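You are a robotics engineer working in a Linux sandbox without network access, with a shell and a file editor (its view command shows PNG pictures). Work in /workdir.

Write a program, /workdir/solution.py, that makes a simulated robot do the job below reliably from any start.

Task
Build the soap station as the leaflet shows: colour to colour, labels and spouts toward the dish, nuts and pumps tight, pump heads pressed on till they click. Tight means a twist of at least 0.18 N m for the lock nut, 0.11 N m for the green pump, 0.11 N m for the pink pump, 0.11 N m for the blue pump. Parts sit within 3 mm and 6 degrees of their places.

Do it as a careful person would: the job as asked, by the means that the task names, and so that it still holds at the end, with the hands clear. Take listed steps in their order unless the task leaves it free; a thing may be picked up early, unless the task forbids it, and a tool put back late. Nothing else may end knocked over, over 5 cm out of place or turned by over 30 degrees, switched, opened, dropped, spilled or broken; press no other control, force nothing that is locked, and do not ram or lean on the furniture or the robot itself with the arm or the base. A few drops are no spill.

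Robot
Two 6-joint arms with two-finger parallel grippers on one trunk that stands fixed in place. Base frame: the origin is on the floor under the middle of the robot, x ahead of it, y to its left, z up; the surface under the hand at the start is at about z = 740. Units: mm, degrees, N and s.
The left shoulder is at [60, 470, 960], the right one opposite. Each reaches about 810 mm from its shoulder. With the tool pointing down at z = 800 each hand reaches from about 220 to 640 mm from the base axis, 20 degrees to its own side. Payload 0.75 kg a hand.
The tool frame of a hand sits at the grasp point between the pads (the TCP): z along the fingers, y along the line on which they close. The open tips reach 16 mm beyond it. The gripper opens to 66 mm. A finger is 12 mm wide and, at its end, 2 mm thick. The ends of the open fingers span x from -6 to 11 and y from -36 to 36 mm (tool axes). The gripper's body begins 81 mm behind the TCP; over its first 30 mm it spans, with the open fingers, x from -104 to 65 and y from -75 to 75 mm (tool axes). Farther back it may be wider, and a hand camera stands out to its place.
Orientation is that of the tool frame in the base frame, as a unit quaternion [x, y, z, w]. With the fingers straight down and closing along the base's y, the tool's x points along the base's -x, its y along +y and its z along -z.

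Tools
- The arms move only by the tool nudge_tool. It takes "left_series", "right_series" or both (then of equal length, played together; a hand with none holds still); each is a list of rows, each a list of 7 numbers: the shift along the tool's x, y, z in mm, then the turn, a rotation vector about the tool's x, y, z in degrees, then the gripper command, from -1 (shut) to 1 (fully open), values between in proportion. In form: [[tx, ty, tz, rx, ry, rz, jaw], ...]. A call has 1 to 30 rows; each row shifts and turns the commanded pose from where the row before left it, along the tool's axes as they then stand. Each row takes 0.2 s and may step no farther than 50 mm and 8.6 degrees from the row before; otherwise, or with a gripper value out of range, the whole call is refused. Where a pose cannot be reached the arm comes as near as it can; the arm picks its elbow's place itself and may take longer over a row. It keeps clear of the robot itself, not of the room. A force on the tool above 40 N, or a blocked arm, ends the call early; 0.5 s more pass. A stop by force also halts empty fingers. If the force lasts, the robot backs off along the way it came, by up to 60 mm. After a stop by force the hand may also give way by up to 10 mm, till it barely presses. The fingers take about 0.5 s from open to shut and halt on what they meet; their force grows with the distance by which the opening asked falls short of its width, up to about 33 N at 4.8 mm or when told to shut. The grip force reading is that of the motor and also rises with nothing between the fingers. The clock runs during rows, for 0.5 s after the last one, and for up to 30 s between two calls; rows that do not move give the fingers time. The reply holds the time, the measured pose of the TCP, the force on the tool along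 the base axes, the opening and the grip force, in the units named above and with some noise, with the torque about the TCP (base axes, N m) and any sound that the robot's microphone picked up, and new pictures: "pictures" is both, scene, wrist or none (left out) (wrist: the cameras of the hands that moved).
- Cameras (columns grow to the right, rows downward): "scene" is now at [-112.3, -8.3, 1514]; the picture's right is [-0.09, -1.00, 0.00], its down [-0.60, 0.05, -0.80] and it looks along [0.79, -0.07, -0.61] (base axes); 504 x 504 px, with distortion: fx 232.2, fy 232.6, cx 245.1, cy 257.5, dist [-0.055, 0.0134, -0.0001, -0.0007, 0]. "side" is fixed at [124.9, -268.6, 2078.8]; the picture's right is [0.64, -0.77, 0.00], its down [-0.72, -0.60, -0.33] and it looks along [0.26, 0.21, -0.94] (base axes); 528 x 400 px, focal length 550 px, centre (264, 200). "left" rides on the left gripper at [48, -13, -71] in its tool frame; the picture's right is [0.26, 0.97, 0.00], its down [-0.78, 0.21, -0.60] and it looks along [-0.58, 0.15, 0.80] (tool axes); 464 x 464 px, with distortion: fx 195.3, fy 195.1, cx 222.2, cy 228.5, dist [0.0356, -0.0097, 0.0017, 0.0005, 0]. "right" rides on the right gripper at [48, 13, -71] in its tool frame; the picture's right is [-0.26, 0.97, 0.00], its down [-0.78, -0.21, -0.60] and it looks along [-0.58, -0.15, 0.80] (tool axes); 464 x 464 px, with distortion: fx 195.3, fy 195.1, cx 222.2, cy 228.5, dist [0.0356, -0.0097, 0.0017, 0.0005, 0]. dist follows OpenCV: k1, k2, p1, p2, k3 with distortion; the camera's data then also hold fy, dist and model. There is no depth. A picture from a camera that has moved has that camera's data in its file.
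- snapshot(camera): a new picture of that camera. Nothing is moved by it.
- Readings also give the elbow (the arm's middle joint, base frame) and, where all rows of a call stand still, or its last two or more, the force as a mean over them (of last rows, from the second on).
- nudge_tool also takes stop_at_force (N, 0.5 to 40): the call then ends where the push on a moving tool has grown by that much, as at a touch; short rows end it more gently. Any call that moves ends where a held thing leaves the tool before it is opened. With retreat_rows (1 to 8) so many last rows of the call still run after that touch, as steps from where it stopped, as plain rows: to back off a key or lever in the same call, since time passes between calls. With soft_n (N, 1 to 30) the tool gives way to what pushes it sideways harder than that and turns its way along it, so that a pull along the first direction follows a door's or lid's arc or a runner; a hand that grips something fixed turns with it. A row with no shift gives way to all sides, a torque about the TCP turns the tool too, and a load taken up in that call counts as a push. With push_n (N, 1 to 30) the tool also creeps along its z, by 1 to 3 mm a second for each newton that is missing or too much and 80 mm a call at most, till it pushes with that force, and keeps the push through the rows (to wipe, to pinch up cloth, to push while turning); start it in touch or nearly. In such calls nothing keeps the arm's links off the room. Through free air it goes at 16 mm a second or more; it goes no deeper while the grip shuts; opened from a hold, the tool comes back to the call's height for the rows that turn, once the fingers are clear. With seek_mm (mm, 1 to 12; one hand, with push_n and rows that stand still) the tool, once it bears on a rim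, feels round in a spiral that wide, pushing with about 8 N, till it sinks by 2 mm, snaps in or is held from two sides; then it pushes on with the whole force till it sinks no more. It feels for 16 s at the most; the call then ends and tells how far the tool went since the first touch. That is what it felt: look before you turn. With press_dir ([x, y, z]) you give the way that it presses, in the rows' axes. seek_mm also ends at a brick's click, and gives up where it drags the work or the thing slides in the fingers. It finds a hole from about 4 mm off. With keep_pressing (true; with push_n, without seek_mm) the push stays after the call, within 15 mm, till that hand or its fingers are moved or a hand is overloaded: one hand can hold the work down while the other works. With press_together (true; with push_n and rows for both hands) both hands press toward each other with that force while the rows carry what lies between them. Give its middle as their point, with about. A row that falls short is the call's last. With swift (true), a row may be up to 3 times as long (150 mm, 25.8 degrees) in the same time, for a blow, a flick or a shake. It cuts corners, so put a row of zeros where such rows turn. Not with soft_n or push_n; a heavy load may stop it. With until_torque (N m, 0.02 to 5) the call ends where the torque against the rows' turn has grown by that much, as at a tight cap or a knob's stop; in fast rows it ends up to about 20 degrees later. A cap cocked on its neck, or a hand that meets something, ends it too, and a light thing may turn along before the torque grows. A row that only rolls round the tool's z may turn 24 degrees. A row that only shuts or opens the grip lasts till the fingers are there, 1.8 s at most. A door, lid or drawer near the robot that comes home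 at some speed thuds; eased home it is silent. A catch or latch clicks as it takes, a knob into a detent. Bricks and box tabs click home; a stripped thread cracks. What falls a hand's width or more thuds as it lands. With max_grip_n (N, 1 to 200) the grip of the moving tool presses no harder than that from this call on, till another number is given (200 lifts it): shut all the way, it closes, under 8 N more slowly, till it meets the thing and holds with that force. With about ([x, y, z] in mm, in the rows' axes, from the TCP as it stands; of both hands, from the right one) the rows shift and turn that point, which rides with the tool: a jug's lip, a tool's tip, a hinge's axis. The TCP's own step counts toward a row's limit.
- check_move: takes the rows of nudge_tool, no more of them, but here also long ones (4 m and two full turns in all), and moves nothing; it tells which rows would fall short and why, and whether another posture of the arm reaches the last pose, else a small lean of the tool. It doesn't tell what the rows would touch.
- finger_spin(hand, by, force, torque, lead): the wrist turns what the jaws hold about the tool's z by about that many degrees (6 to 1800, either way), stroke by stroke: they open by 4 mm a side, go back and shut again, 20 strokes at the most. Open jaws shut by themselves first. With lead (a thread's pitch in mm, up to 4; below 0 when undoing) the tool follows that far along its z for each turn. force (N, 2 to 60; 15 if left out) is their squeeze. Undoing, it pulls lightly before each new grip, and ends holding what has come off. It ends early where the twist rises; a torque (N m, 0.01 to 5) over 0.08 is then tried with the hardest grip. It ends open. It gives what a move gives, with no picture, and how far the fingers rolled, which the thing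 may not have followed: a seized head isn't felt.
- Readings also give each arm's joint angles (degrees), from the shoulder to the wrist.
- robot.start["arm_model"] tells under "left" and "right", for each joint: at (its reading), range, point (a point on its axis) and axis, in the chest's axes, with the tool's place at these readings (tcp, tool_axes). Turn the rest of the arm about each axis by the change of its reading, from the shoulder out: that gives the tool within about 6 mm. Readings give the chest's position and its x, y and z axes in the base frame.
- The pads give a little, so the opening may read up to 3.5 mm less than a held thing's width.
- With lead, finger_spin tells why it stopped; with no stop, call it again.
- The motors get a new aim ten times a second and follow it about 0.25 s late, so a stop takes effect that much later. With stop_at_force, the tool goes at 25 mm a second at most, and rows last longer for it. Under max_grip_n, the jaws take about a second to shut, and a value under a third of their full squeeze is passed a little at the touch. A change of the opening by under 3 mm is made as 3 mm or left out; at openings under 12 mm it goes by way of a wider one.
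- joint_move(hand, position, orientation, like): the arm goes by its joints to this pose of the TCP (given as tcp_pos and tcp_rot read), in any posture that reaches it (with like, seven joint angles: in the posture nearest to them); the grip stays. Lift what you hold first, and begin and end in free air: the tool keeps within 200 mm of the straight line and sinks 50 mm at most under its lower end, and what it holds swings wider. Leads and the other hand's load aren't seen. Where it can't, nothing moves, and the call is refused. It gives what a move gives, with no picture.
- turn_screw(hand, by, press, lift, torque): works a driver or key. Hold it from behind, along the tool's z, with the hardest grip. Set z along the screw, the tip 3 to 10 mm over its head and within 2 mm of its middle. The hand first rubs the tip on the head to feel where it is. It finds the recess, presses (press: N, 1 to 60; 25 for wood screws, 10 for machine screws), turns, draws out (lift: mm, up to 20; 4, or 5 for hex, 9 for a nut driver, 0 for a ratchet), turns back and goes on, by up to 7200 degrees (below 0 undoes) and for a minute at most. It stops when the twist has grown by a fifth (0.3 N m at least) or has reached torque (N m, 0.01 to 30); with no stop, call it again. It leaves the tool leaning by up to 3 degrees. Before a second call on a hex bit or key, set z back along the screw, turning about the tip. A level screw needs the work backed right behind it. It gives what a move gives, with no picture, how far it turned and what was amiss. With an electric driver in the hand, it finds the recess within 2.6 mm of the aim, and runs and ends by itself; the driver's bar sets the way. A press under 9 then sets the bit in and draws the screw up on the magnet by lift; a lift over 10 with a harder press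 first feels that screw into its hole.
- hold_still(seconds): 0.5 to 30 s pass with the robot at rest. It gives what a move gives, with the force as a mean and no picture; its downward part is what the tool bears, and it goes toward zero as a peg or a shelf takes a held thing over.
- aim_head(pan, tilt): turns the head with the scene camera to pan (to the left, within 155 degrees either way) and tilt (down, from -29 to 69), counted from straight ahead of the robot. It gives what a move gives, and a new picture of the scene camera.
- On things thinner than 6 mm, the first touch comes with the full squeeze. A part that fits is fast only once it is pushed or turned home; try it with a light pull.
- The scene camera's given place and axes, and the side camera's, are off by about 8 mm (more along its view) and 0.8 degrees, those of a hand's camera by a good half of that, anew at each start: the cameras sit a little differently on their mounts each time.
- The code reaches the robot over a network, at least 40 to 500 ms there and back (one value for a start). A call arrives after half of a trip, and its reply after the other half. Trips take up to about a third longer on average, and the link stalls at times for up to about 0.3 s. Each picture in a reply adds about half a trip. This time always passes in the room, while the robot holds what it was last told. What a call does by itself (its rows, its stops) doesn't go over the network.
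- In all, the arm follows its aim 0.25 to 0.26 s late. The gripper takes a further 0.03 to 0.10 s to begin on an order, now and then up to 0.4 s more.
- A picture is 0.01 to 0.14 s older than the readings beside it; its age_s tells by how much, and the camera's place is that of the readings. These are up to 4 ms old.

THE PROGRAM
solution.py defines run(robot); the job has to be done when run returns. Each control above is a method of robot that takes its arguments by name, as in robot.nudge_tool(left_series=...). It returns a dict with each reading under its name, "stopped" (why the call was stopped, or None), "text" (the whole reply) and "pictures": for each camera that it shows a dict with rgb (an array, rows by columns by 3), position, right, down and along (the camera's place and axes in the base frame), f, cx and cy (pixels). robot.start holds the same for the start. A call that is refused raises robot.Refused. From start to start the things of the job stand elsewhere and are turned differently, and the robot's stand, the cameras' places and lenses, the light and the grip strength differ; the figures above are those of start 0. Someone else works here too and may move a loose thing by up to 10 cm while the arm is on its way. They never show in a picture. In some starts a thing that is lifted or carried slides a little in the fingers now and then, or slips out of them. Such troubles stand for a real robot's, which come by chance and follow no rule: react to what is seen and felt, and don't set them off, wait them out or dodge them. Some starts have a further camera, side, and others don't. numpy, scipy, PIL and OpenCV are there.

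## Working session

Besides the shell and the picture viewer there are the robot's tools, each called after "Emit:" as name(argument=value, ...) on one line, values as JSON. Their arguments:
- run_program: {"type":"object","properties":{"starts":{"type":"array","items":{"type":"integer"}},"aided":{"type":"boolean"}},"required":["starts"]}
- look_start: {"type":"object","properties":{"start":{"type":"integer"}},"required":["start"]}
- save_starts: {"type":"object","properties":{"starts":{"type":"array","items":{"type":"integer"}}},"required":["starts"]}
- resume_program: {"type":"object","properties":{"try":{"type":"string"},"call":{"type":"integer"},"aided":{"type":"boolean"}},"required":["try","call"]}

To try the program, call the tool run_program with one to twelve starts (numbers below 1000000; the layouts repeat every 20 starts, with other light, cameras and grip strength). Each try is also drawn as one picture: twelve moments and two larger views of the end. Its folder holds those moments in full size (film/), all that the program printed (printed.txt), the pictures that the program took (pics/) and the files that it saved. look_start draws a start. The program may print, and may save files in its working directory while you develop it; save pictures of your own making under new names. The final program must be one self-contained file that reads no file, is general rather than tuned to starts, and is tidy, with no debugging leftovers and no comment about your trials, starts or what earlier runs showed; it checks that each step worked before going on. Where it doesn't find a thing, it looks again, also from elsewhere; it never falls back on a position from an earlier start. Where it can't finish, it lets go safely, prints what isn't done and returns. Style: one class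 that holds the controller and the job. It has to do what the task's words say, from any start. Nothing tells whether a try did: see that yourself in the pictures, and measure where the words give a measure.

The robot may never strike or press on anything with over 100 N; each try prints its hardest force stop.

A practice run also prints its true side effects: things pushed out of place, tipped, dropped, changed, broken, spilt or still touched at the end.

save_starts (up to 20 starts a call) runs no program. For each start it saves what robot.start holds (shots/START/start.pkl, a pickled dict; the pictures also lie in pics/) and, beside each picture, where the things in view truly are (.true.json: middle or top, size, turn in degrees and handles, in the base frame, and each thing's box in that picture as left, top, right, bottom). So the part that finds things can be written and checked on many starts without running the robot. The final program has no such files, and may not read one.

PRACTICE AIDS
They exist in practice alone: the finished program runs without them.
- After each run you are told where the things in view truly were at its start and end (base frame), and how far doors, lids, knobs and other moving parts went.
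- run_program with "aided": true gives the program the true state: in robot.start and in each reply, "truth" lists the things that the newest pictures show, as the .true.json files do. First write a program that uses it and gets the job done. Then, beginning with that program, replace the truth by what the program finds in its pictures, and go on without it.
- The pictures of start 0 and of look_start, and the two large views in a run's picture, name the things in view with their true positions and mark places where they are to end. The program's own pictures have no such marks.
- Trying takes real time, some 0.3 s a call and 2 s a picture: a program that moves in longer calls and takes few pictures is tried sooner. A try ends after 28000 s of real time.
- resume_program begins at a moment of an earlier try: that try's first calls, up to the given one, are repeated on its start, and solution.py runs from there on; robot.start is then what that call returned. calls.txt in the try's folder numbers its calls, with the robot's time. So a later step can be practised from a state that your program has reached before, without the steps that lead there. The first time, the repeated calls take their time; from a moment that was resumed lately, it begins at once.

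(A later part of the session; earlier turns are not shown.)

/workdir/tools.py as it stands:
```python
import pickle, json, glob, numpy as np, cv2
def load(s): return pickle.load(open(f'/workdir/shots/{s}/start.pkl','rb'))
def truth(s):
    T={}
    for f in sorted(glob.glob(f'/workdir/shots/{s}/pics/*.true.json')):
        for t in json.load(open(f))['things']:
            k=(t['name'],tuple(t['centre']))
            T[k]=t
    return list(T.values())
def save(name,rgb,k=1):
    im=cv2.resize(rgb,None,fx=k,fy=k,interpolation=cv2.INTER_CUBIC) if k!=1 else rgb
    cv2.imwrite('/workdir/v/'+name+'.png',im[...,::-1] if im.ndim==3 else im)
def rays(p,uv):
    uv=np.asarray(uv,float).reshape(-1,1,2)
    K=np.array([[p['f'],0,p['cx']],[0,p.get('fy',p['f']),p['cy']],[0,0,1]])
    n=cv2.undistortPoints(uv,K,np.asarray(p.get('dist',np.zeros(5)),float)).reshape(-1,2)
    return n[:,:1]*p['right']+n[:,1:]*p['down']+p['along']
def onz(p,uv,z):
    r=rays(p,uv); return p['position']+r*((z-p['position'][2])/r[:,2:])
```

```bash
cd /workdir; head -70 runs/004_start12/printed.txt | cut -c1-150; cat >> tools.py <<'E'
def sheet(name,l,cols=3,k=1.4,flip=True,labels=None):
    o=[]
    for i,im in enumerate(l):
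        im=np.ascontiguousarray(im[::-1,::-1] if flip else im).copy()
        cv2.putText(im,str(labels[i] if labels is not None else i),(5,20),0,0.6,(255,255,0),2); o.append(im)
    while len(o)%cols: o.append(o[0]*0)
    save(name,np.vstack([np.hstack(o[i:i+cols]) for i in range(0,len(o),cols)]),k)
E
python3 -c "
from tools import *
L=pickle.load(open('runs/004_start12/log.pkl','rb'))
print(len(L), L[1].keys()); print(L[1]['truth'])
ims=[list(r['pictures'].values())[0]['rgb'] for r in L]
for k in range(2,len(L),6): sheet('s%d'%k,ims[k:k+6],labels=range(k,k+6))
"
```

```text
goal [350, 450, 1020] err [ 1.3 -1.3 -4.7] [0.   1.15 0.  ] [8.9, -0.6, 2.1] 1.2
goal [400, -100, 1000] err [  3.1  -0.9 -17.9] [-1.49  1.26 -0.46] [11.9, 13.4, 2.5] 4.4
goal [380, -100, 820] err [ 0.9 -2.3 -3.3] [-0.46  0.34 -0.  ] [2.2, 0.2, 3.1] 8.1
goal [430, -175, 810] err [ -3.4  -5.2 -15.4] [-1.37  1.6  -0.46] [10.7, 6.7, -4.1] 11.4
goal [430, -175, 800] err [-5.5 -3.4 -7.4] [-0.92  0.73  0.05] [-12.2, -7.5, 3.1] 14.9
goal [440, -250, 810] err [ -5.1  -0.8 -13.9] [-0.92  1.83  0.23] [9.7, 6.2, -4.1] 18.5
goal [500, -130, 800] err [ -4.9  -5.6 -10. ] [-0.92  1.26 -0.  ] [-12.0, -11.7, 2.3] 22.4
goal [500, -130, 790] err [ 1.5 -6.6 -9.3] [-1.07  0.77 -0.54] [9.1, 5.8, 3.6] 25.9
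goal [500, -250, 810] err [ -3.7  -4.2 -17.6] [-1.15  1.49 -0.34] [11.6, 5.8, -4.4] 29.4
goal [426, -140, 800] err [-4.  -6.2 -8.2] [-0.89  1.22 -0.49] [-9.3, -7.9, 1.1] 33.5
goal [426, -210, 790] err [ -4.7  -1.2 -13.7] [-0.97  1.3   0.  ] [8.0, 8.7, -4.5] 36.9
goal [426, -220, 790] err [ -6.2   0.6 -12.2] [-0.66  1.55  0.51] [8.2, 5.2, -3.8] 40.7
goal [426, -290, 790] err [-3.3  0.7 -9.7] [-0.17  1.16  0.01] [9.2, 2.7, -3.0] 43.9
goal [426, -290, 900] err [ -5.9  -4.1 -16.1] [-0.73  2.51 -0.16] [-0.7, -1.1, -5.0] 47.8
goal [426, -100, 920] err [-3.2 -3.9 -9.8] [-0.81  0.97  0.32] [-11.3, -11.5, -1.3] 51.5
refused [470, -30, 900] it found no way there; nothing moved
refused [470, 40, 900] it found no way there; nothing moved
goal [400, 0, 900] err [  0.3  -4.7 -11.6] [-1.26  0.92  0.11] [-13.3, -18.3, -1.7] 56.6
refused [400, 78, 850] it found no way there; nothing moved
goal [380, 78, 790] err [ -8.4  -5.6 -13.2] [-1.61  1.36  0.53] [-8.2, -18.6, 3.8] 60.4
refused [400, 78, 950] it found no way there; nothing moved
refused [470, 78, 900] it found no way there; nothing moved
goal [400, -200, 1000] err [  0.8   1.8 -13.3] [-1.15  1.03 -0.  ] [10.4, 7.8, 0.3] 65.3
goal [350, 375, 920] err [ 0.2  1.2 -0.6] [ 0.11  0.34 -0.34] [2.7, 0.6, 2.8] 68.8
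goal [330, 375, 830] err [ 0.5  1.8 -0.5] [ 0.11  0.34 -0.23] [2.5, -0.2, 3.6] 72.2
goal [340, 330, 800] err [-6.8  4.7 -3.8] [ 0.46  1.26 -0.34] [-6.0, 4.3, 1.5] 75.4
goal [340, 330, 800] err [-1.4  2.7 -5.6] [0.77 1.   0.25] [7.0, -3.7, -3.9] 79.2
goal [370, 330, 880] err [ -7.8   2.8 -11.4] [ 0.96  1.58 -0.18] [-1.9, -0.3, -6.5] 82.7
goal [420, 340, 890] err [-6.5  1.4 -6.7] [ 0.69  1.03 -0.11] [-8.9, 3.3, -0.3] 86.3
goal [470, 340, 890] err [-7.2  1.  -7.6] [0.46 1.15 0.  ] [-9.6, 2.2, -0.7] 89.7
goal [490, 340, 890] err [-5.3  0.2 -7.9] [0.52 1.24 0.24] [-15.8, 3.5, -0.9] 93.4
goal [470, 340, 960] err [  0.1   1.  -12.7] [ 0.57  1.95 -0.11] [12.0, -3.5, 0.7] 97.0
goal [470, 250, 960] err [-3.5  4.1 -8.8] [0.73 1.22 0.65] [-12.3, 5.7, -1.7] 101.1
goal [470, 200, 900] err [-5.5  3.9 -8.9] [ 1.05  1.38 -0.32] [-11.3, 8.1, -0.8] 104.3
goal [470, 200, 1000] err [ -2.2   1.1 -22.6] [ 1.6   2.52 -0.34] [-0.6, 0.8, -5.2] 108.6
goal [640, 250, 940] err [ -4.7   4.3 -14.4] [0.48 2.28 0.55] [-17.6, 8.0, -3.1] 112.0
refused [640, 150, 940] it found no way there; nothing moved
goal [600, 250, 1000] err [  1.6   0.  -21.6] [ 0.62  2.05 -0.24] [17.5, -7.6, 3.0] 115.7
goal [400, 375, 1000] err [ 1.3 -1.3 -7.5] [0.57 0.92 0.  ] [10.0, -4.4, 1.4] 119.7
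goal [400, 375, 950] err [-1.  -0.7 -1.3] [ 0.34  0.23 -0.11] [1.2, -0.7, 2.8] 123.0
[0 0 0 0 0 0] 1 [398.7 374.3 947.9] [ 0.34  0.23 -0.11] [1.8, -0.6, 3.7] [15.9, 2.7, 0.0, 108.6, -0.3, 69.0, 15.9] 124.1
[0 0 0 0 0 0] 5 [398.4 374.4 947.6] [ 0.34  0.23 -0.11] [0.0, -2.1, 4.2] [15.9, 2.7, 0.0, 108.7, -0.3, 69.0, 15.9] 126.0
[2 0 0 0 0 0] 1 [397.4 374.9 946.1] [ 0.34  0.46 -0.11] [2.8, -1.4, 3.5] [15.9, 2.7, 0.0, 109.0, -0.3, 68.9, 15.9] 127.2
[2 0 0 0 0 0] 1 [395.4 375.3 944.3] [ 0.46  0.8  -0.11] [7.7, -2.0, 1.9] [15.9, 2.7, 0.0, 109.4, -0.3, 68.9, 15.9] 128.3
[2 0 0 0 0 0] 1 [393.4 376.2 942.4] [ 0.57  1.15 -0.11] [8.3, -2.6, 0.1] [15.9, 2.7, 0.0, 109.8, -0.3, 68.8, 15.9] 129.4
[2 0 0 0 0 0] 1 [391.8 376.5 942.8] [ 0.57  1.15 -0.11] [10.4, -2.7, -0.1] [15.9, 2.4, 0.0, 110.1, -0.3, 68.8, 15.9] 130.5
[2 0 0 0 0 0] 1 [390.1 376.8 942.2] [ 0.57  1.15 -0.11] [10.2, -1.7, 0.9] [15.9, 2.1, 0.0, 110.6, -0.3, 68.6, 15.9] 131.6
[2 0 0 0 0 0] 1 [388.  376.5 942.6] [ 0.57  1.15 -0.11] [10.2, -2.4, 0.2] [16.0, 1.7, 0.0, 111.0, -0.3, 68.6, 16.0] 132.7
[-2  0  0  0  0  0] 1 [387.8 376.5 942.5] [ 0.57  1.15 -0.11] [3.4, -0.3, -1.1] [16.1, 1.7, 0.0, 111.0, -0.3, 68.6, 16.0] 133.8
[-2  0  0  0  0  0] 1 [387.7 376.5 942.6] [ 0.57  1.15 -0.11] [-3.3, 1.9, -1.4] [16.1, 1.7, 0.0, 111.0, -0.3, 68.6, 16.0] 134.9
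[-2  0  0  0  0  0] 1 [388.1 376.4 942.8] [ 0.57  1.15 -0.11] [-9.0, 2.6, -2.2] [16.1, 1.7, 0.0, 110.9, -0.3, 68.6, 16.0] 135.9
[-2  0  0  0  0  0] 1 [389.9 376.1 943. ] [ 0.57  1.03 -0.11] [-9.2, 2.0, -2.7] [16.1, 2.0, 0.0, 110.6, -0.3, 68.6, 16.0] 137.1
[-2  0  0  0  0  0] 1 [392.  375.3 943.5] [ 0.57  1.03 -0.11] [-8.5, 2.5, -1.2] [16.0, 2.4, 0.0, 110.0, -0.3, 68.8, 16.0] 138.2
[-2  0  0  0  0  0] 1 [393.5 375.1 943.6] [ 0.57  1.03 -0.11] [-9.0, 1.9, -3.0] [16.0, 2.6, 0.0, 109.7, -0.3, 68.9, 16.0] 139.3
[-2  0  0  0  0  0] 1 [395.9 375.  943.1] [ 0.57  1.03 -0.11] [-9.5, 2.6, -1.7] [15.9, 3.0, 0.0, 109.2, -0.3, 68.9, 15.9] 140.4
[-2  0  0  0  0  0] 1 [397.8 375.4 943.2] [ 0.57  1.03 -0.11] [-9.8, 1.3, -2.1] [15.8, 3.3, 0.0, 108.8, -0.3, 69.0, 15.7] 141.5
[0 2 0 0 0 0] 1 [398.5 377.  943.4] [ 0.46  1.03 -0.11] [-6.7, 1.0, -2.2] [15.5, 3.4, 0.0, 108.7, -0.3, 69.0, 15.4] 142.7
[0 2 0 0 0 0] 1 [399.3 379.2 943.8] [ 0.46  1.03 -0.11] [-5.9, 1.5, -2.0] [15.1, 3.4, 0.0, 108.7, -0.3, 69.1, 15.1] 143.8
[0 2 0 0 0 0] 1 [399.9 381.  943.6] [ 0.46  1.03 -0.11] [-2.5, 0.4, 0.3] [14.8, 3.4, 0.0, 108.7, -0.3, 69.1, 14.8] 144.9
[0 2 0 0 0 0] 1 [400.5 382.8 943.7] [ 0.46  0.92 -0.11] [-3.6, -0.2, 0.9] [14.5, 3.4, 0.0, 108.7, -0.3, 69.0, 14.5] 146.0
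[0 2 0 0 0 0] 1 [401.1 384.4 943.7] [ 0.46  0.92 -0.11] [0.4, -1.5, 0.9] [14.2, 3.4, 0.0, 108.7, -0.3, 69.0, 14.2] 147.1
[0 2 0 0 0 0] 1 [401.3 385.3 943.7] [ 0.46  0.92 -0.11] [-0.3, -0.1, 0.3] [14.0, 3.4, 0.0, 108.7, -0.3, 69.0, 14.0] 148.1
[ 0 -2  0  0  0  0] 1 [401.4 385.4 943.7] [ 0.46  0.92 -0.11] [0.9, 0.1, -0.7] [14.0, 3.4, 0.0, 108.7, -0.3, 69.0, 14.0] 149.3
[ 0 -2  0  0  0  0] 1 [401.4 385.4 943.7] [ 0.46  0.92 -0.11] [-2.7, 0.7, 0.4] [14.0, 3.4, 0.0, 108.7, -0.3, 69.0, 14.0] 150.4
[ 0 -2  0  0  0  0] 1 [400.9 383.6 943.6] [ 0.46  0.92 -0.11] [-1.1, 1.4, 0.1] [14.4, 3.4, 0.0, 108.7, -0.3, 69.0, 14.3] 151.5
[ 0 -2  0  0  0  0] 1 [400.6 382.1 943.7] [ 0.46  0.92 -0.11] [-5.1, 1.8, -1.2] [14.6, 3.4, 0.0, 108.6, -0.2, 69.0, 14.6] 152.6
[ 0 -2  0  0  0  0] 1 [400.3 380.7 943.9] [ 0.46  0.92 -0.11] [-6.2, 2.8, -0.5] [14.9, 3.4, 0.0, 108.6, -0.2, 69.0, 14.8] 153.7
[ 0 -2  0  0  0  0] 1 [400.  378.4 943.6] [ 0.46  0.92 -0.11] [-7.6, 3.3, -1.5] [15.2, 3.4, 0.0, 108.6, -0.2, 69.0, 15.2] 154.8
[ 0 -2  0  0  0  0] 1 [399.5 376.  943.8] [ 0.46  0.92 -0.11] [-7.3, 2.4, -1.1] [15.6, 3.5, 0.0, 108.5, -0.2, 69.0, 15.5] 155.9
[ 0 -2  0  0  0  0] 1 [399.3 374.9 943. ] [ 0.46  1.03 -0.11] [-8.3, 2.9, -1.2] [15.8, 3.6, 0.0, 108.5, -0.2, 69.0, 15.7] 157.0
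34 dict_keys(['stopped', 'text', 'taken', 'truth', 'pictures'])
[{'name': 'soap station stand', 'centre': [470.0, 78.0, 800.0], 'size': [240.0, 130.0, 119.0], 'yaw': -92.0, 'tilt': 0, 'foot_top_z': [740.0, 859.0]}, {'name': 'drip dish', 'centre': [426.0, -100.0, 752.0], 'size': [150.0, 44.0, 16.0], 'yaw': 0.0, 'tilt': 0, 'foot_top_z': [744.0, 760.0]}, {'name': 'drip grid', 'centre': [426.0, -175.0, 754.0], 'size': [142.0, 36.0, 21.0], 'yaw': 0.0, 'tilt': 0, 'foot_top_z': [744.0, 765.0]}, {'name': 'lock bar', 'centre': [476.0, -247.0, 760.0], 'size': [238.0, 38.0, 8.0], 'yaw': 0.0, 'tilt': 0, 'foot_top_z': [756.0, 764.0]}, {'name': 'green pump bottle', 'centre': [512.0, 301.0, 800.0], 'size': [44.0, 44.0, 112.0], 'yaw': -90.0, 'tilt': 0, 'foot_top_z': [744.0, 856.0]}, {'name': 'pink pump bottle', 'centre': [512.0, 449.0, 800.0], 'size': [44.0, 44.0, 112.0], 'yaw': -90.0, 'tilt': 0, 'foot_top_z': [744.0, 856.0]}, {'name': 'blue pump bottle', 'centre': [512.0, 375.0, 800.0], 'size': [44.0, 44.0, 112.0], 'yaw': -90.0, 'tilt': 0, 'foot_top_z': [744.0, 856.0]}, {'name': 'lock nut', 'centre': [546.0, -105.0, 753.0], 'size': [25.0, 25.0, 19.0], 'yaw': -90.0, 'tilt': 0, 'foot_top_z': [744.0, 763.0]}, {'name': 'lock nut', 'centre': [546.0, -173.0, 753.0], 'size': [25.0, 25.0, 19.0], 'yaw': -90.0, 'tilt': 0, 'foot_top_z': [744.0, 763.0]}, {'name': 'green pump', 'centre': [440.0, 375.0, 802.0], 'size': [30.0, 30.0, 108.0], 'yaw': -90.0, 'tilt': 0, 'foot_top_z': [748.0, 856.0]}, {'name': 'green pump head', 'centre': [367.0, 300.0, 753.0], 'size': [23.0, 66.0, 18.0], 'yaw': -25.0, 'tilt': 0, 'foot_top_z': [744.0, 762.0]}, {'name': 'pink pump', 'centre': [440.0, 301.0, 802.0], 'size': [30.0, 30.0, 108.0], 'yaw': -90.0, 'tilt': 0, 'foot_top_z': [748.0, 856.0]}, {'name': 'pink pump head',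 'centre': [367.0, 374.0, 753.0], 'size': [23.0, 66.0, 18.0], 'yaw': -25.0, 'tilt': 0, 'foot_top_z': [744.0, 762.0]}, {'name': 'blue pump', 'centre': [440.0, 449.0, 802.0], 'size': [30.0, 30.0, 108.0], 'yaw': -90.0, 'tilt': 0, 'foot_top_z': [748.0, 856.0]}, {'name': 'blue pump head', 'centre': [367.0, 448.0, 753.0], 'size': [23.0, 66.0, 18.0], 'yaw': -25.0, 'tilt': 0, 'foot_top_z': [744.0, 762.0]}, {'name': 'pump bottle tray', 'centre': [476.0, 375.0, 779.0], 'size': [228.0, 268.0, 78.0], 'yaw': -90.0, 'tilt': 0, 'foot_top_z': [740.0, 818.0]}]
```

View /workdir/v/s2.png

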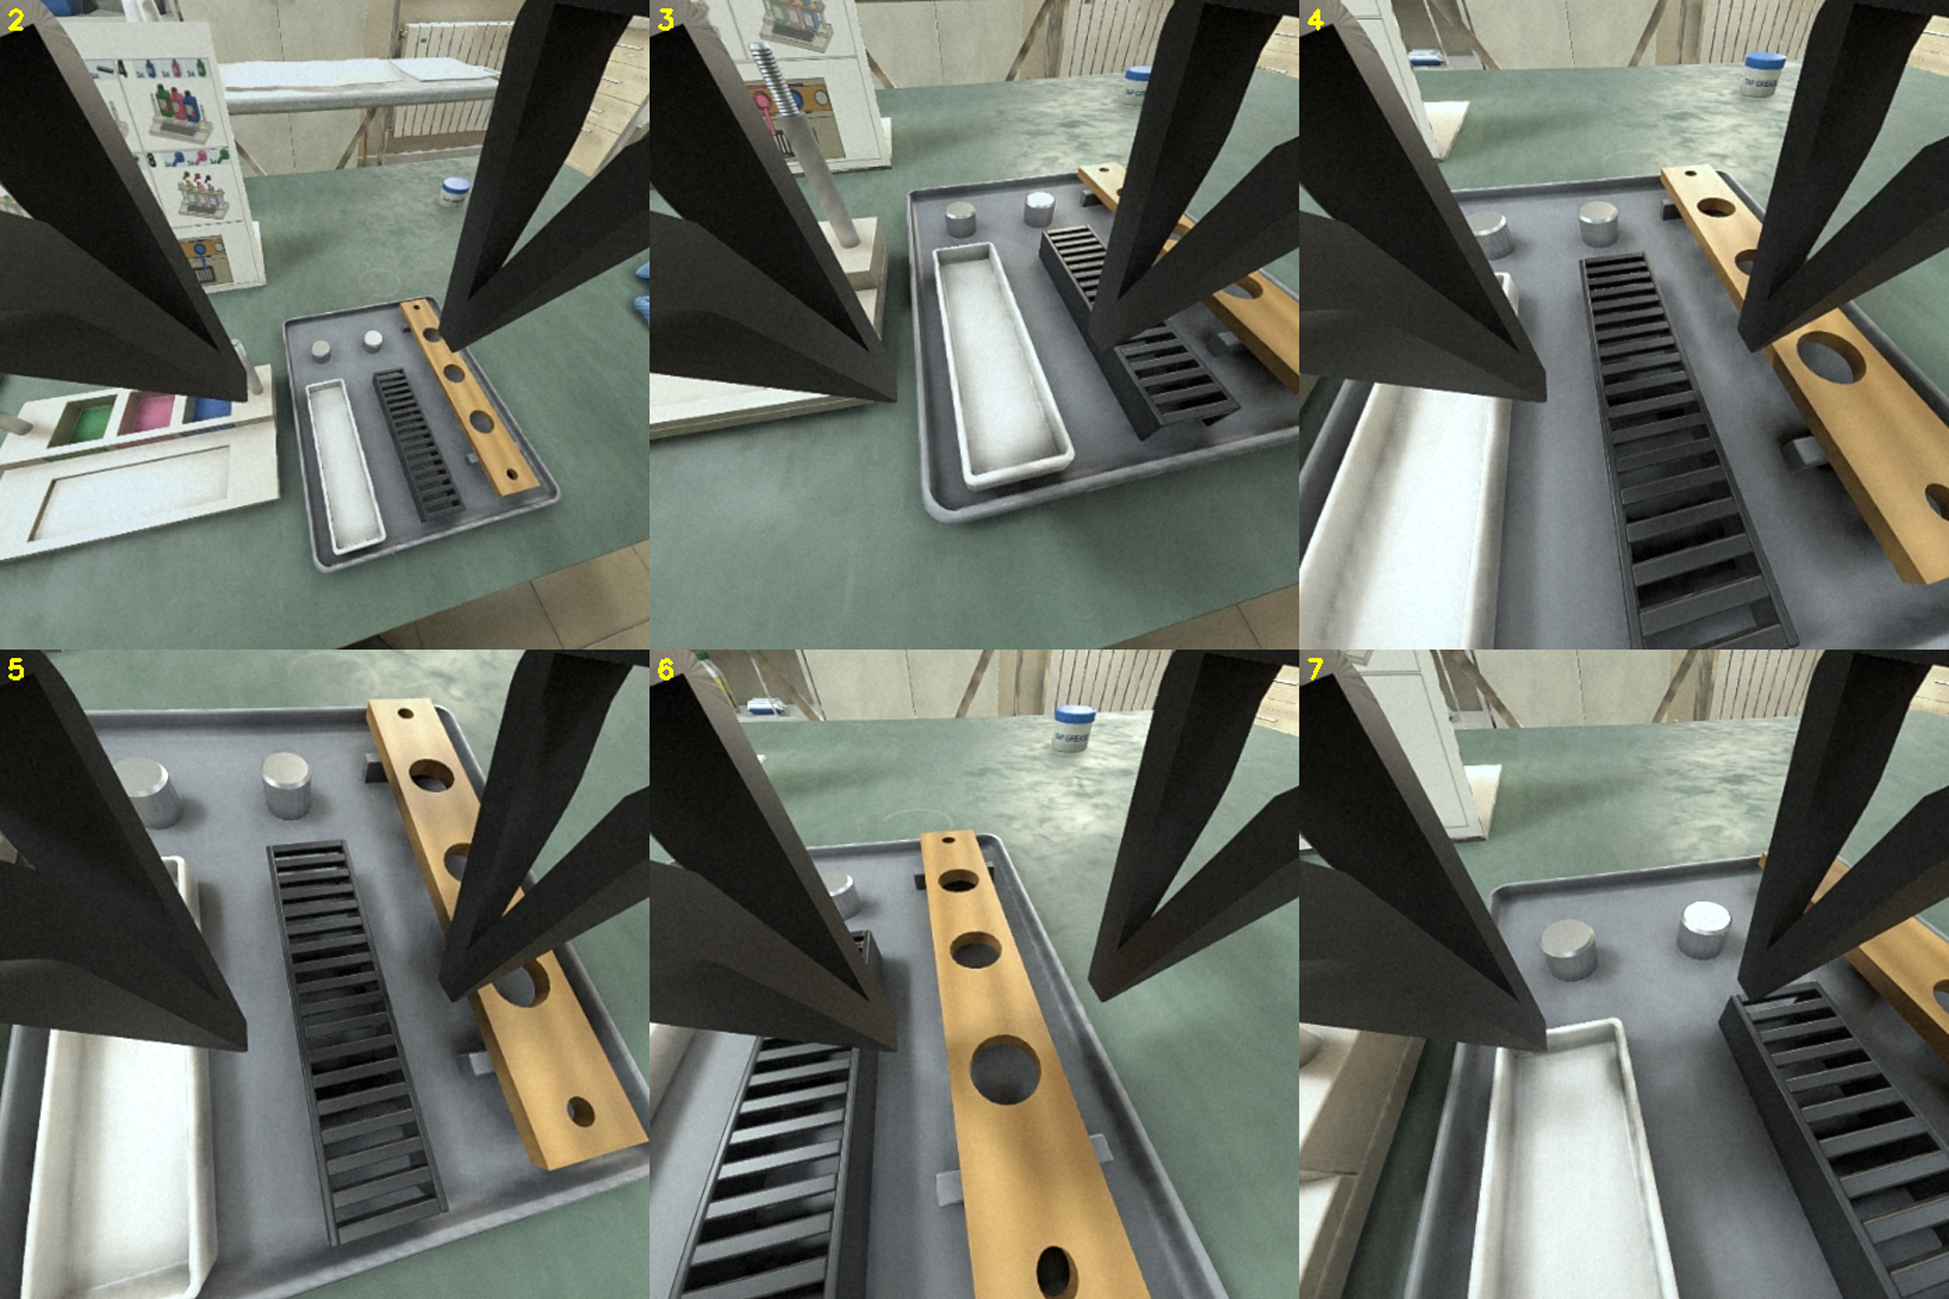

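View /workdir/v/s20.png

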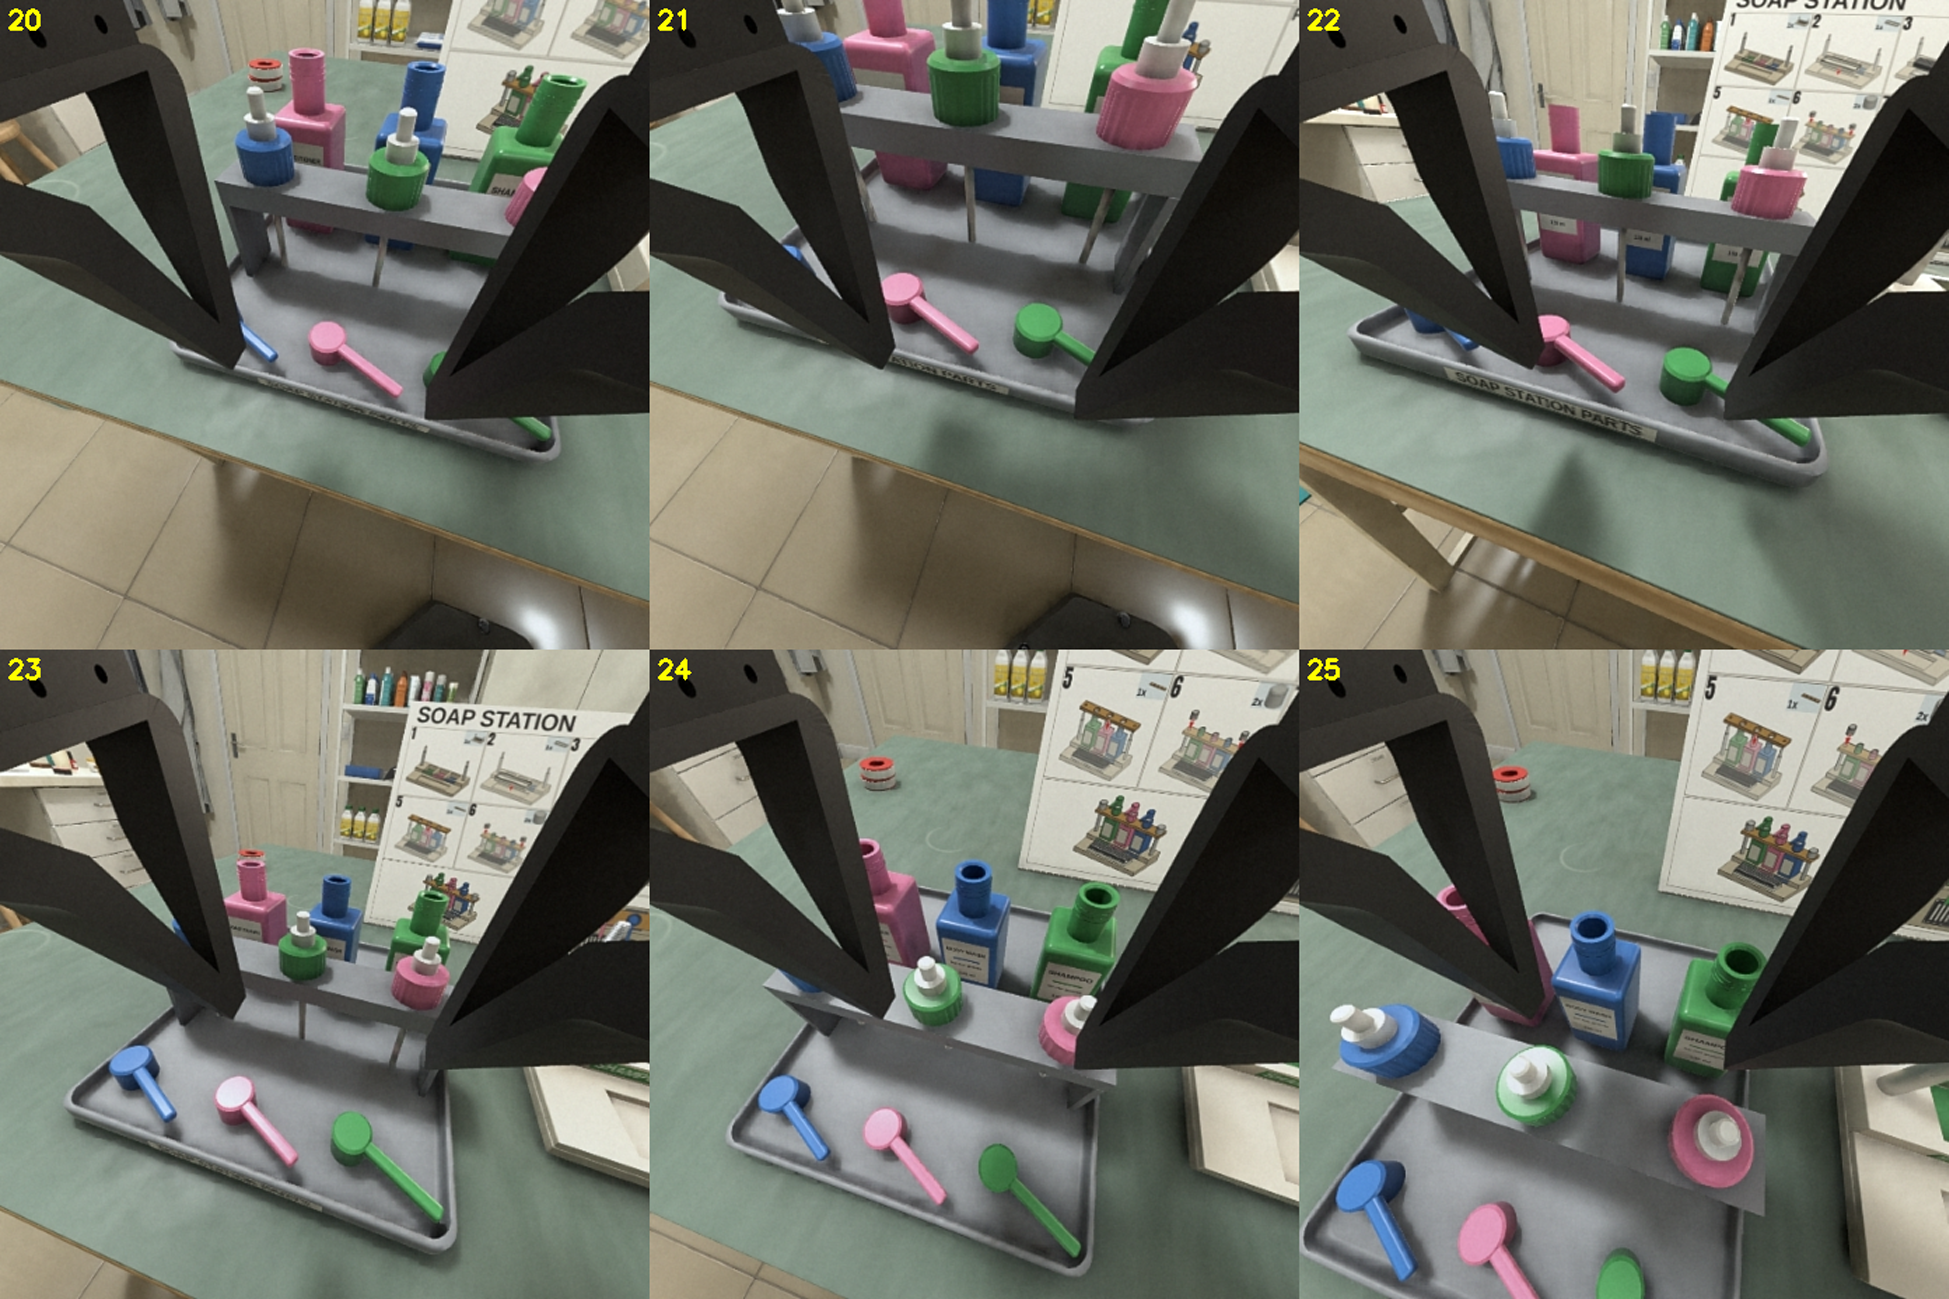

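View /workdir/v/s26.png

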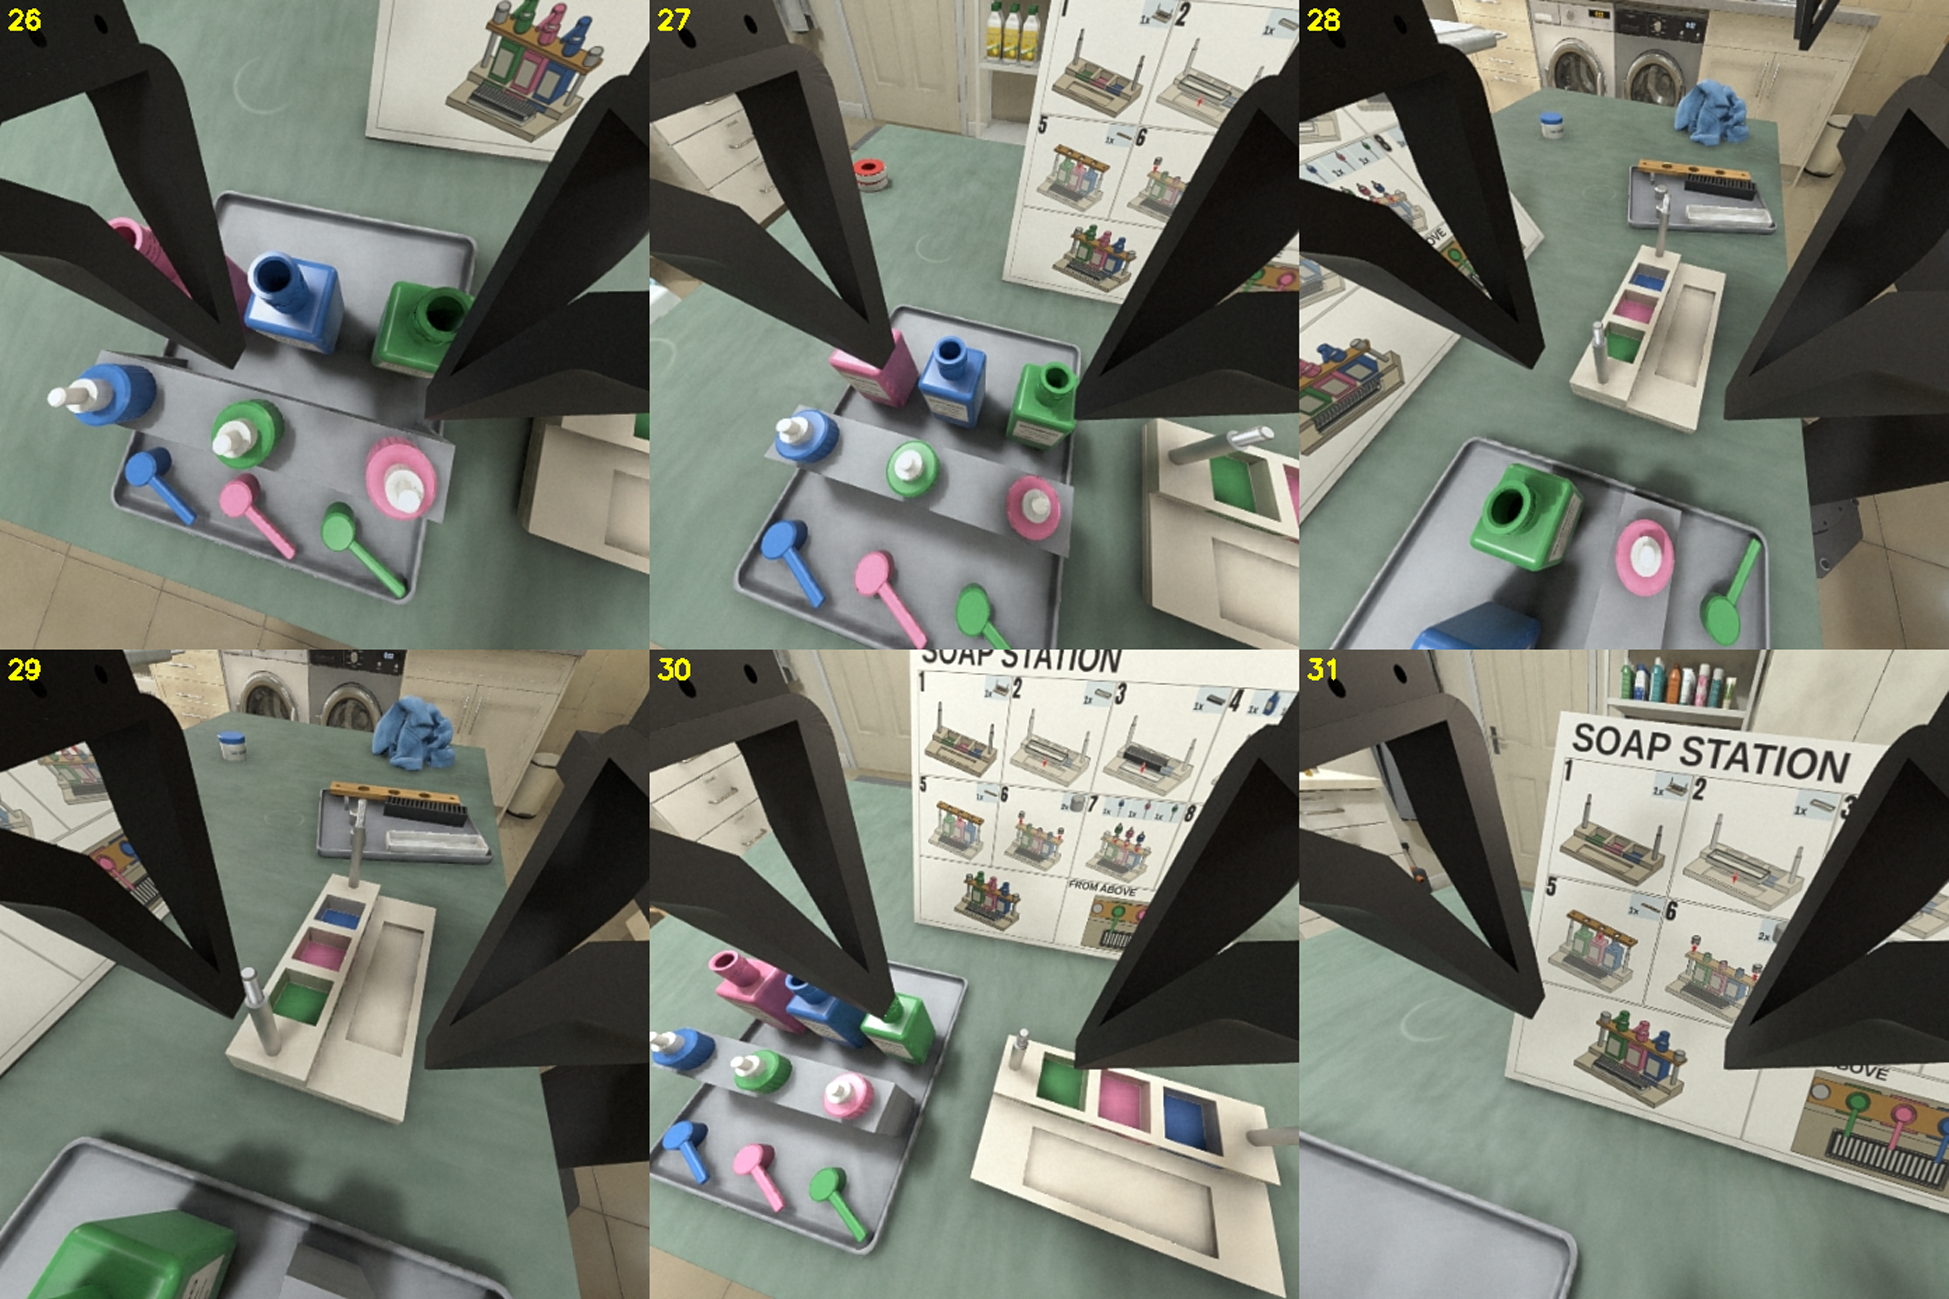

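```bash
cd /workdir; cat >> tools.py <<'E'
def zoom(name,rgb,x0,y0,x1,y1,k=5,grid=20,ret=False):
    c=cv2.resize(rgb[y0:y1,x0:x1],None,fx=k,fy=k,interpolation=cv2.INTER_CUBIC)
    if grid:
      for x in range((x0//grid+1)*grid,x1,grid):
        X=int((x-x0+.5)*k); cv2.line(c,(X,0),(X,8),(255,255,0)); cv2.putText(c,str(x),(X-12,20),0,.4,(255,255,0))
      for y in range((y0//grid+1)*grid,y1,grid):
        Y=int((y-y0+.5)*k); cv2.line(c,(0,Y),(8,Y),(255,255,0)); cv2.putText(c,str(y),(10,Y+4),0,.4,(255,255,0))
    if ret: return c
    save(name,c)
def pic(r): return list(r['pictures'].values())[0]
E
python3 -c "
from tools import *
L=pickle.load(open('runs/004_start12/log.pkl','rb'))
a=zoom('a',pic(L[30])['rgb'],0,0,250,220,4,0,True)
b=zoom('a',pic(L[29])['rgb'],140,110,330,330,4,0,True)
save('a',np.hstack([a,b]))
print(L[30]['text'],L[30]['taken'])
"
```

```text
taken 
```

View /workdir/v/a.png

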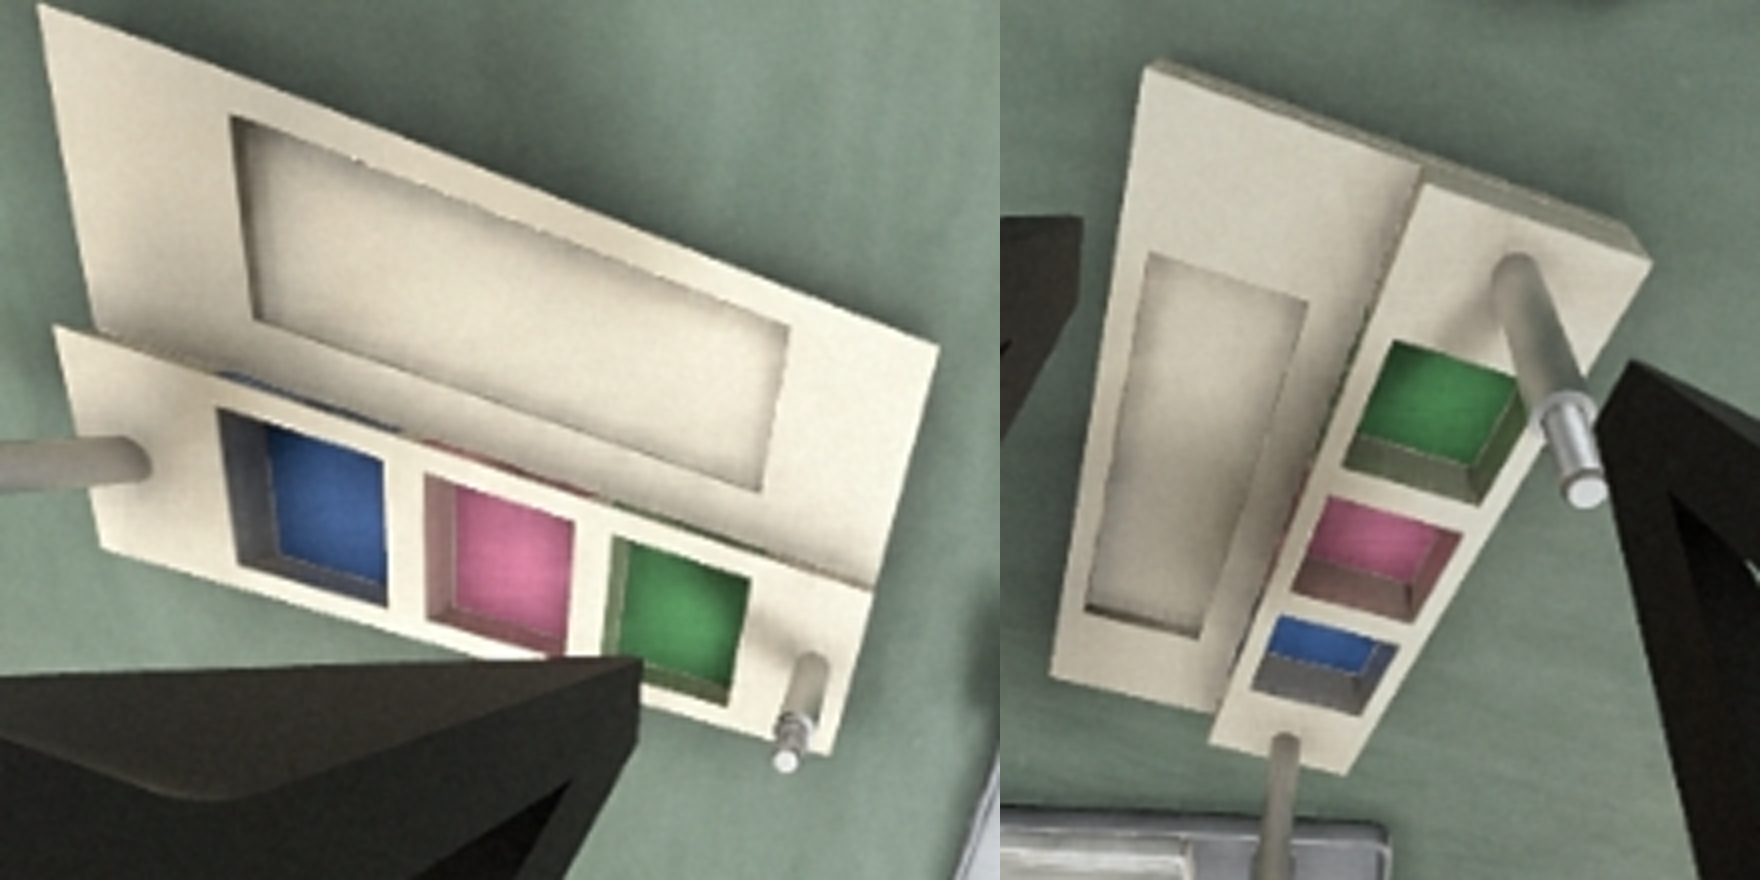

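```bash
cd /workdir; cat > m1.py <<'E'
from tools import *
from scipy.optimize import least_squares
from scipy.spatial.transform import Rotation as Ro
np.set_printoptions(precision=2,suppress=True,linewidth=200)
L=pickle.load(open('runs/004_start12/log.pkl','rb'))
names=dict(h1=12,h2=30,yb=5,pitch=56,ps=23,py=35,rl=76,r0=-55,r1=-10,px=102,zs=95,zf=12,py2=35)
def pts(g):
    h1,h2,yb,pitch,ps,py,rl,r0,r1,px,zs,zf,py2=g
    A=[((120,-65,h1),(38,3)),((-120,-65,h1),(940,346)),((120,yb,h2),(53,325)),((120,65,h2),(101,547)),((-120,yb,h2),(873,592)),((-120,65,h2),(831,755)),
    ((rl,r0,h1),(229,114)),((rl,r1,h1),(254,320)),((-rl,r0,h1),(791,325)),((-rl,r1,h1),(762,493)),
    ((pitch+ps,py-ps,h2),(216,406)),((pitch+ps,py+ps,h2),(238,565)),((pitch-ps,py-ps,h2),(384,460)),((pitch-ps,py+ps,h2),(389,608)),
    ((ps,py-ps,h2),(425,473)),((ps,py+ps,h2),(425,619)),((-ps,py-ps,h2),(576,521)),((-pitch+ps,py-ps,h2),(613,534)),((-pitch-ps,py-ps,h2),(752,578)),((-pitch-ps,py+ps,h2),(728,707)),
    ((-px,py2,119),(786,762)),((-px,py2,zs),(796,722)),((pitch+ps,py+ps,zf),(276,552)),((ps,py+ps,zf),(456,607))]
    B=[((-120,-65,h1),(1143,68)),((120,-65,h1),(1049,676)),((-120,yb,h2),(1426,182)),((-120,65,h2),(1653,263)),((120,yb,h2),(1208,743)),((120,65,h2),(1346,775)),
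    ((-rl,r0,h1),(1148,251)),((-rl,r1,h1),(1310,301)),((rl,r0,h1),(1083,611)),((rl,r1,h1),(1199,639)),
    ((-pitch-ps,py-ps,h2),(1393,338)),((-pitch+ps,py-ps,h2),(1341,466)),((-pitch+ps,py+ps,h2),(1481,506)),((-ps,py-ps,h2),(1330,494)),((-ps,py+ps,h2),(1463,533)),((ps,py-ps,h2),(1292,590)),((ps,py+ps,h2),(1412,622)),
    ((pitch-ps,py-ps,h2),(1282,613)),((pitch-ps,py+ps,h2),(1399,644)),((pitch+ps,py-ps,h2),(1252,688)),((pitch+ps,py+ps,h2),(1361,716)),((-px,py2,119),(1585,490)),((-px,py2,zs),(1565,412)),((-pitch+ps,py+ps,zf),(1470,464)),((ps,py+ps,zf),(1413,583)),((-120,-65,0),(1160,58)),((-120,65,0),(1623,221))]
    return A,B
def proj(p,d,X):
    R=Ro.from_rotvec(d[3:],degrees=True).as_matrix()@np.array([p['right'],p['down'],p['along']]).T
    c=(X-p['position']-d[:3])@R
    K=np.array([[p['f'],0,p['cx']],[0,p['fy'],p['cy']],[0,0,1]])
    return cv2.projectPoints(c,np.zeros(3),np.zeros(3),K,p['dist'])[0][:,0]
Rs=Ro.from_euler('z',-92,degrees=True).as_matrix()
def res(x):
    A,B=pts(x[12:]); o=[]
    for S,i,d,off in ((A,30,x[:6],(0,0)),(B,29,x[6:12],(140-250,110))):
        X=np.array([a for a,b in S])@Rs.T+[470,78,740]; uv=np.array([b for a,b in S])/4-.5+.125+off
        o.append((proj(pic(L[i]),d,X)-uv).ravel())
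    return np.concatenate(o)
r=least_squares(res,np.r_[np.zeros(12),list(names.values())],loss='soft_l1',f_scale=.3)
print(r.x[:12].reshape(2,6)); print(dict(zip(names,r.x[12:].round(1).tolist()))); print(r.fun.std(),abs(r.fun).max())
E
python3 m1.py
```

```text
[[ 6.48  2.16  0.2  -2.18  1.6   0.28]
 [-2.04 -1.36 -1.94 -1.99  1.58  1.04]]
{'h1': 15.7, 'h2': 29.9, 'yb': 5.2, 'pitch': 57.1, 'ps': 22.5, 'py': 35.2, 'rl': 75.8, 'r0': -56.8, 'r1': -10.9, 'px': 106.2, 'zs': 94.9, 'zf': 9.5, 'py2': 34.7}
0.3663612499012565 1.6048136079963342
```

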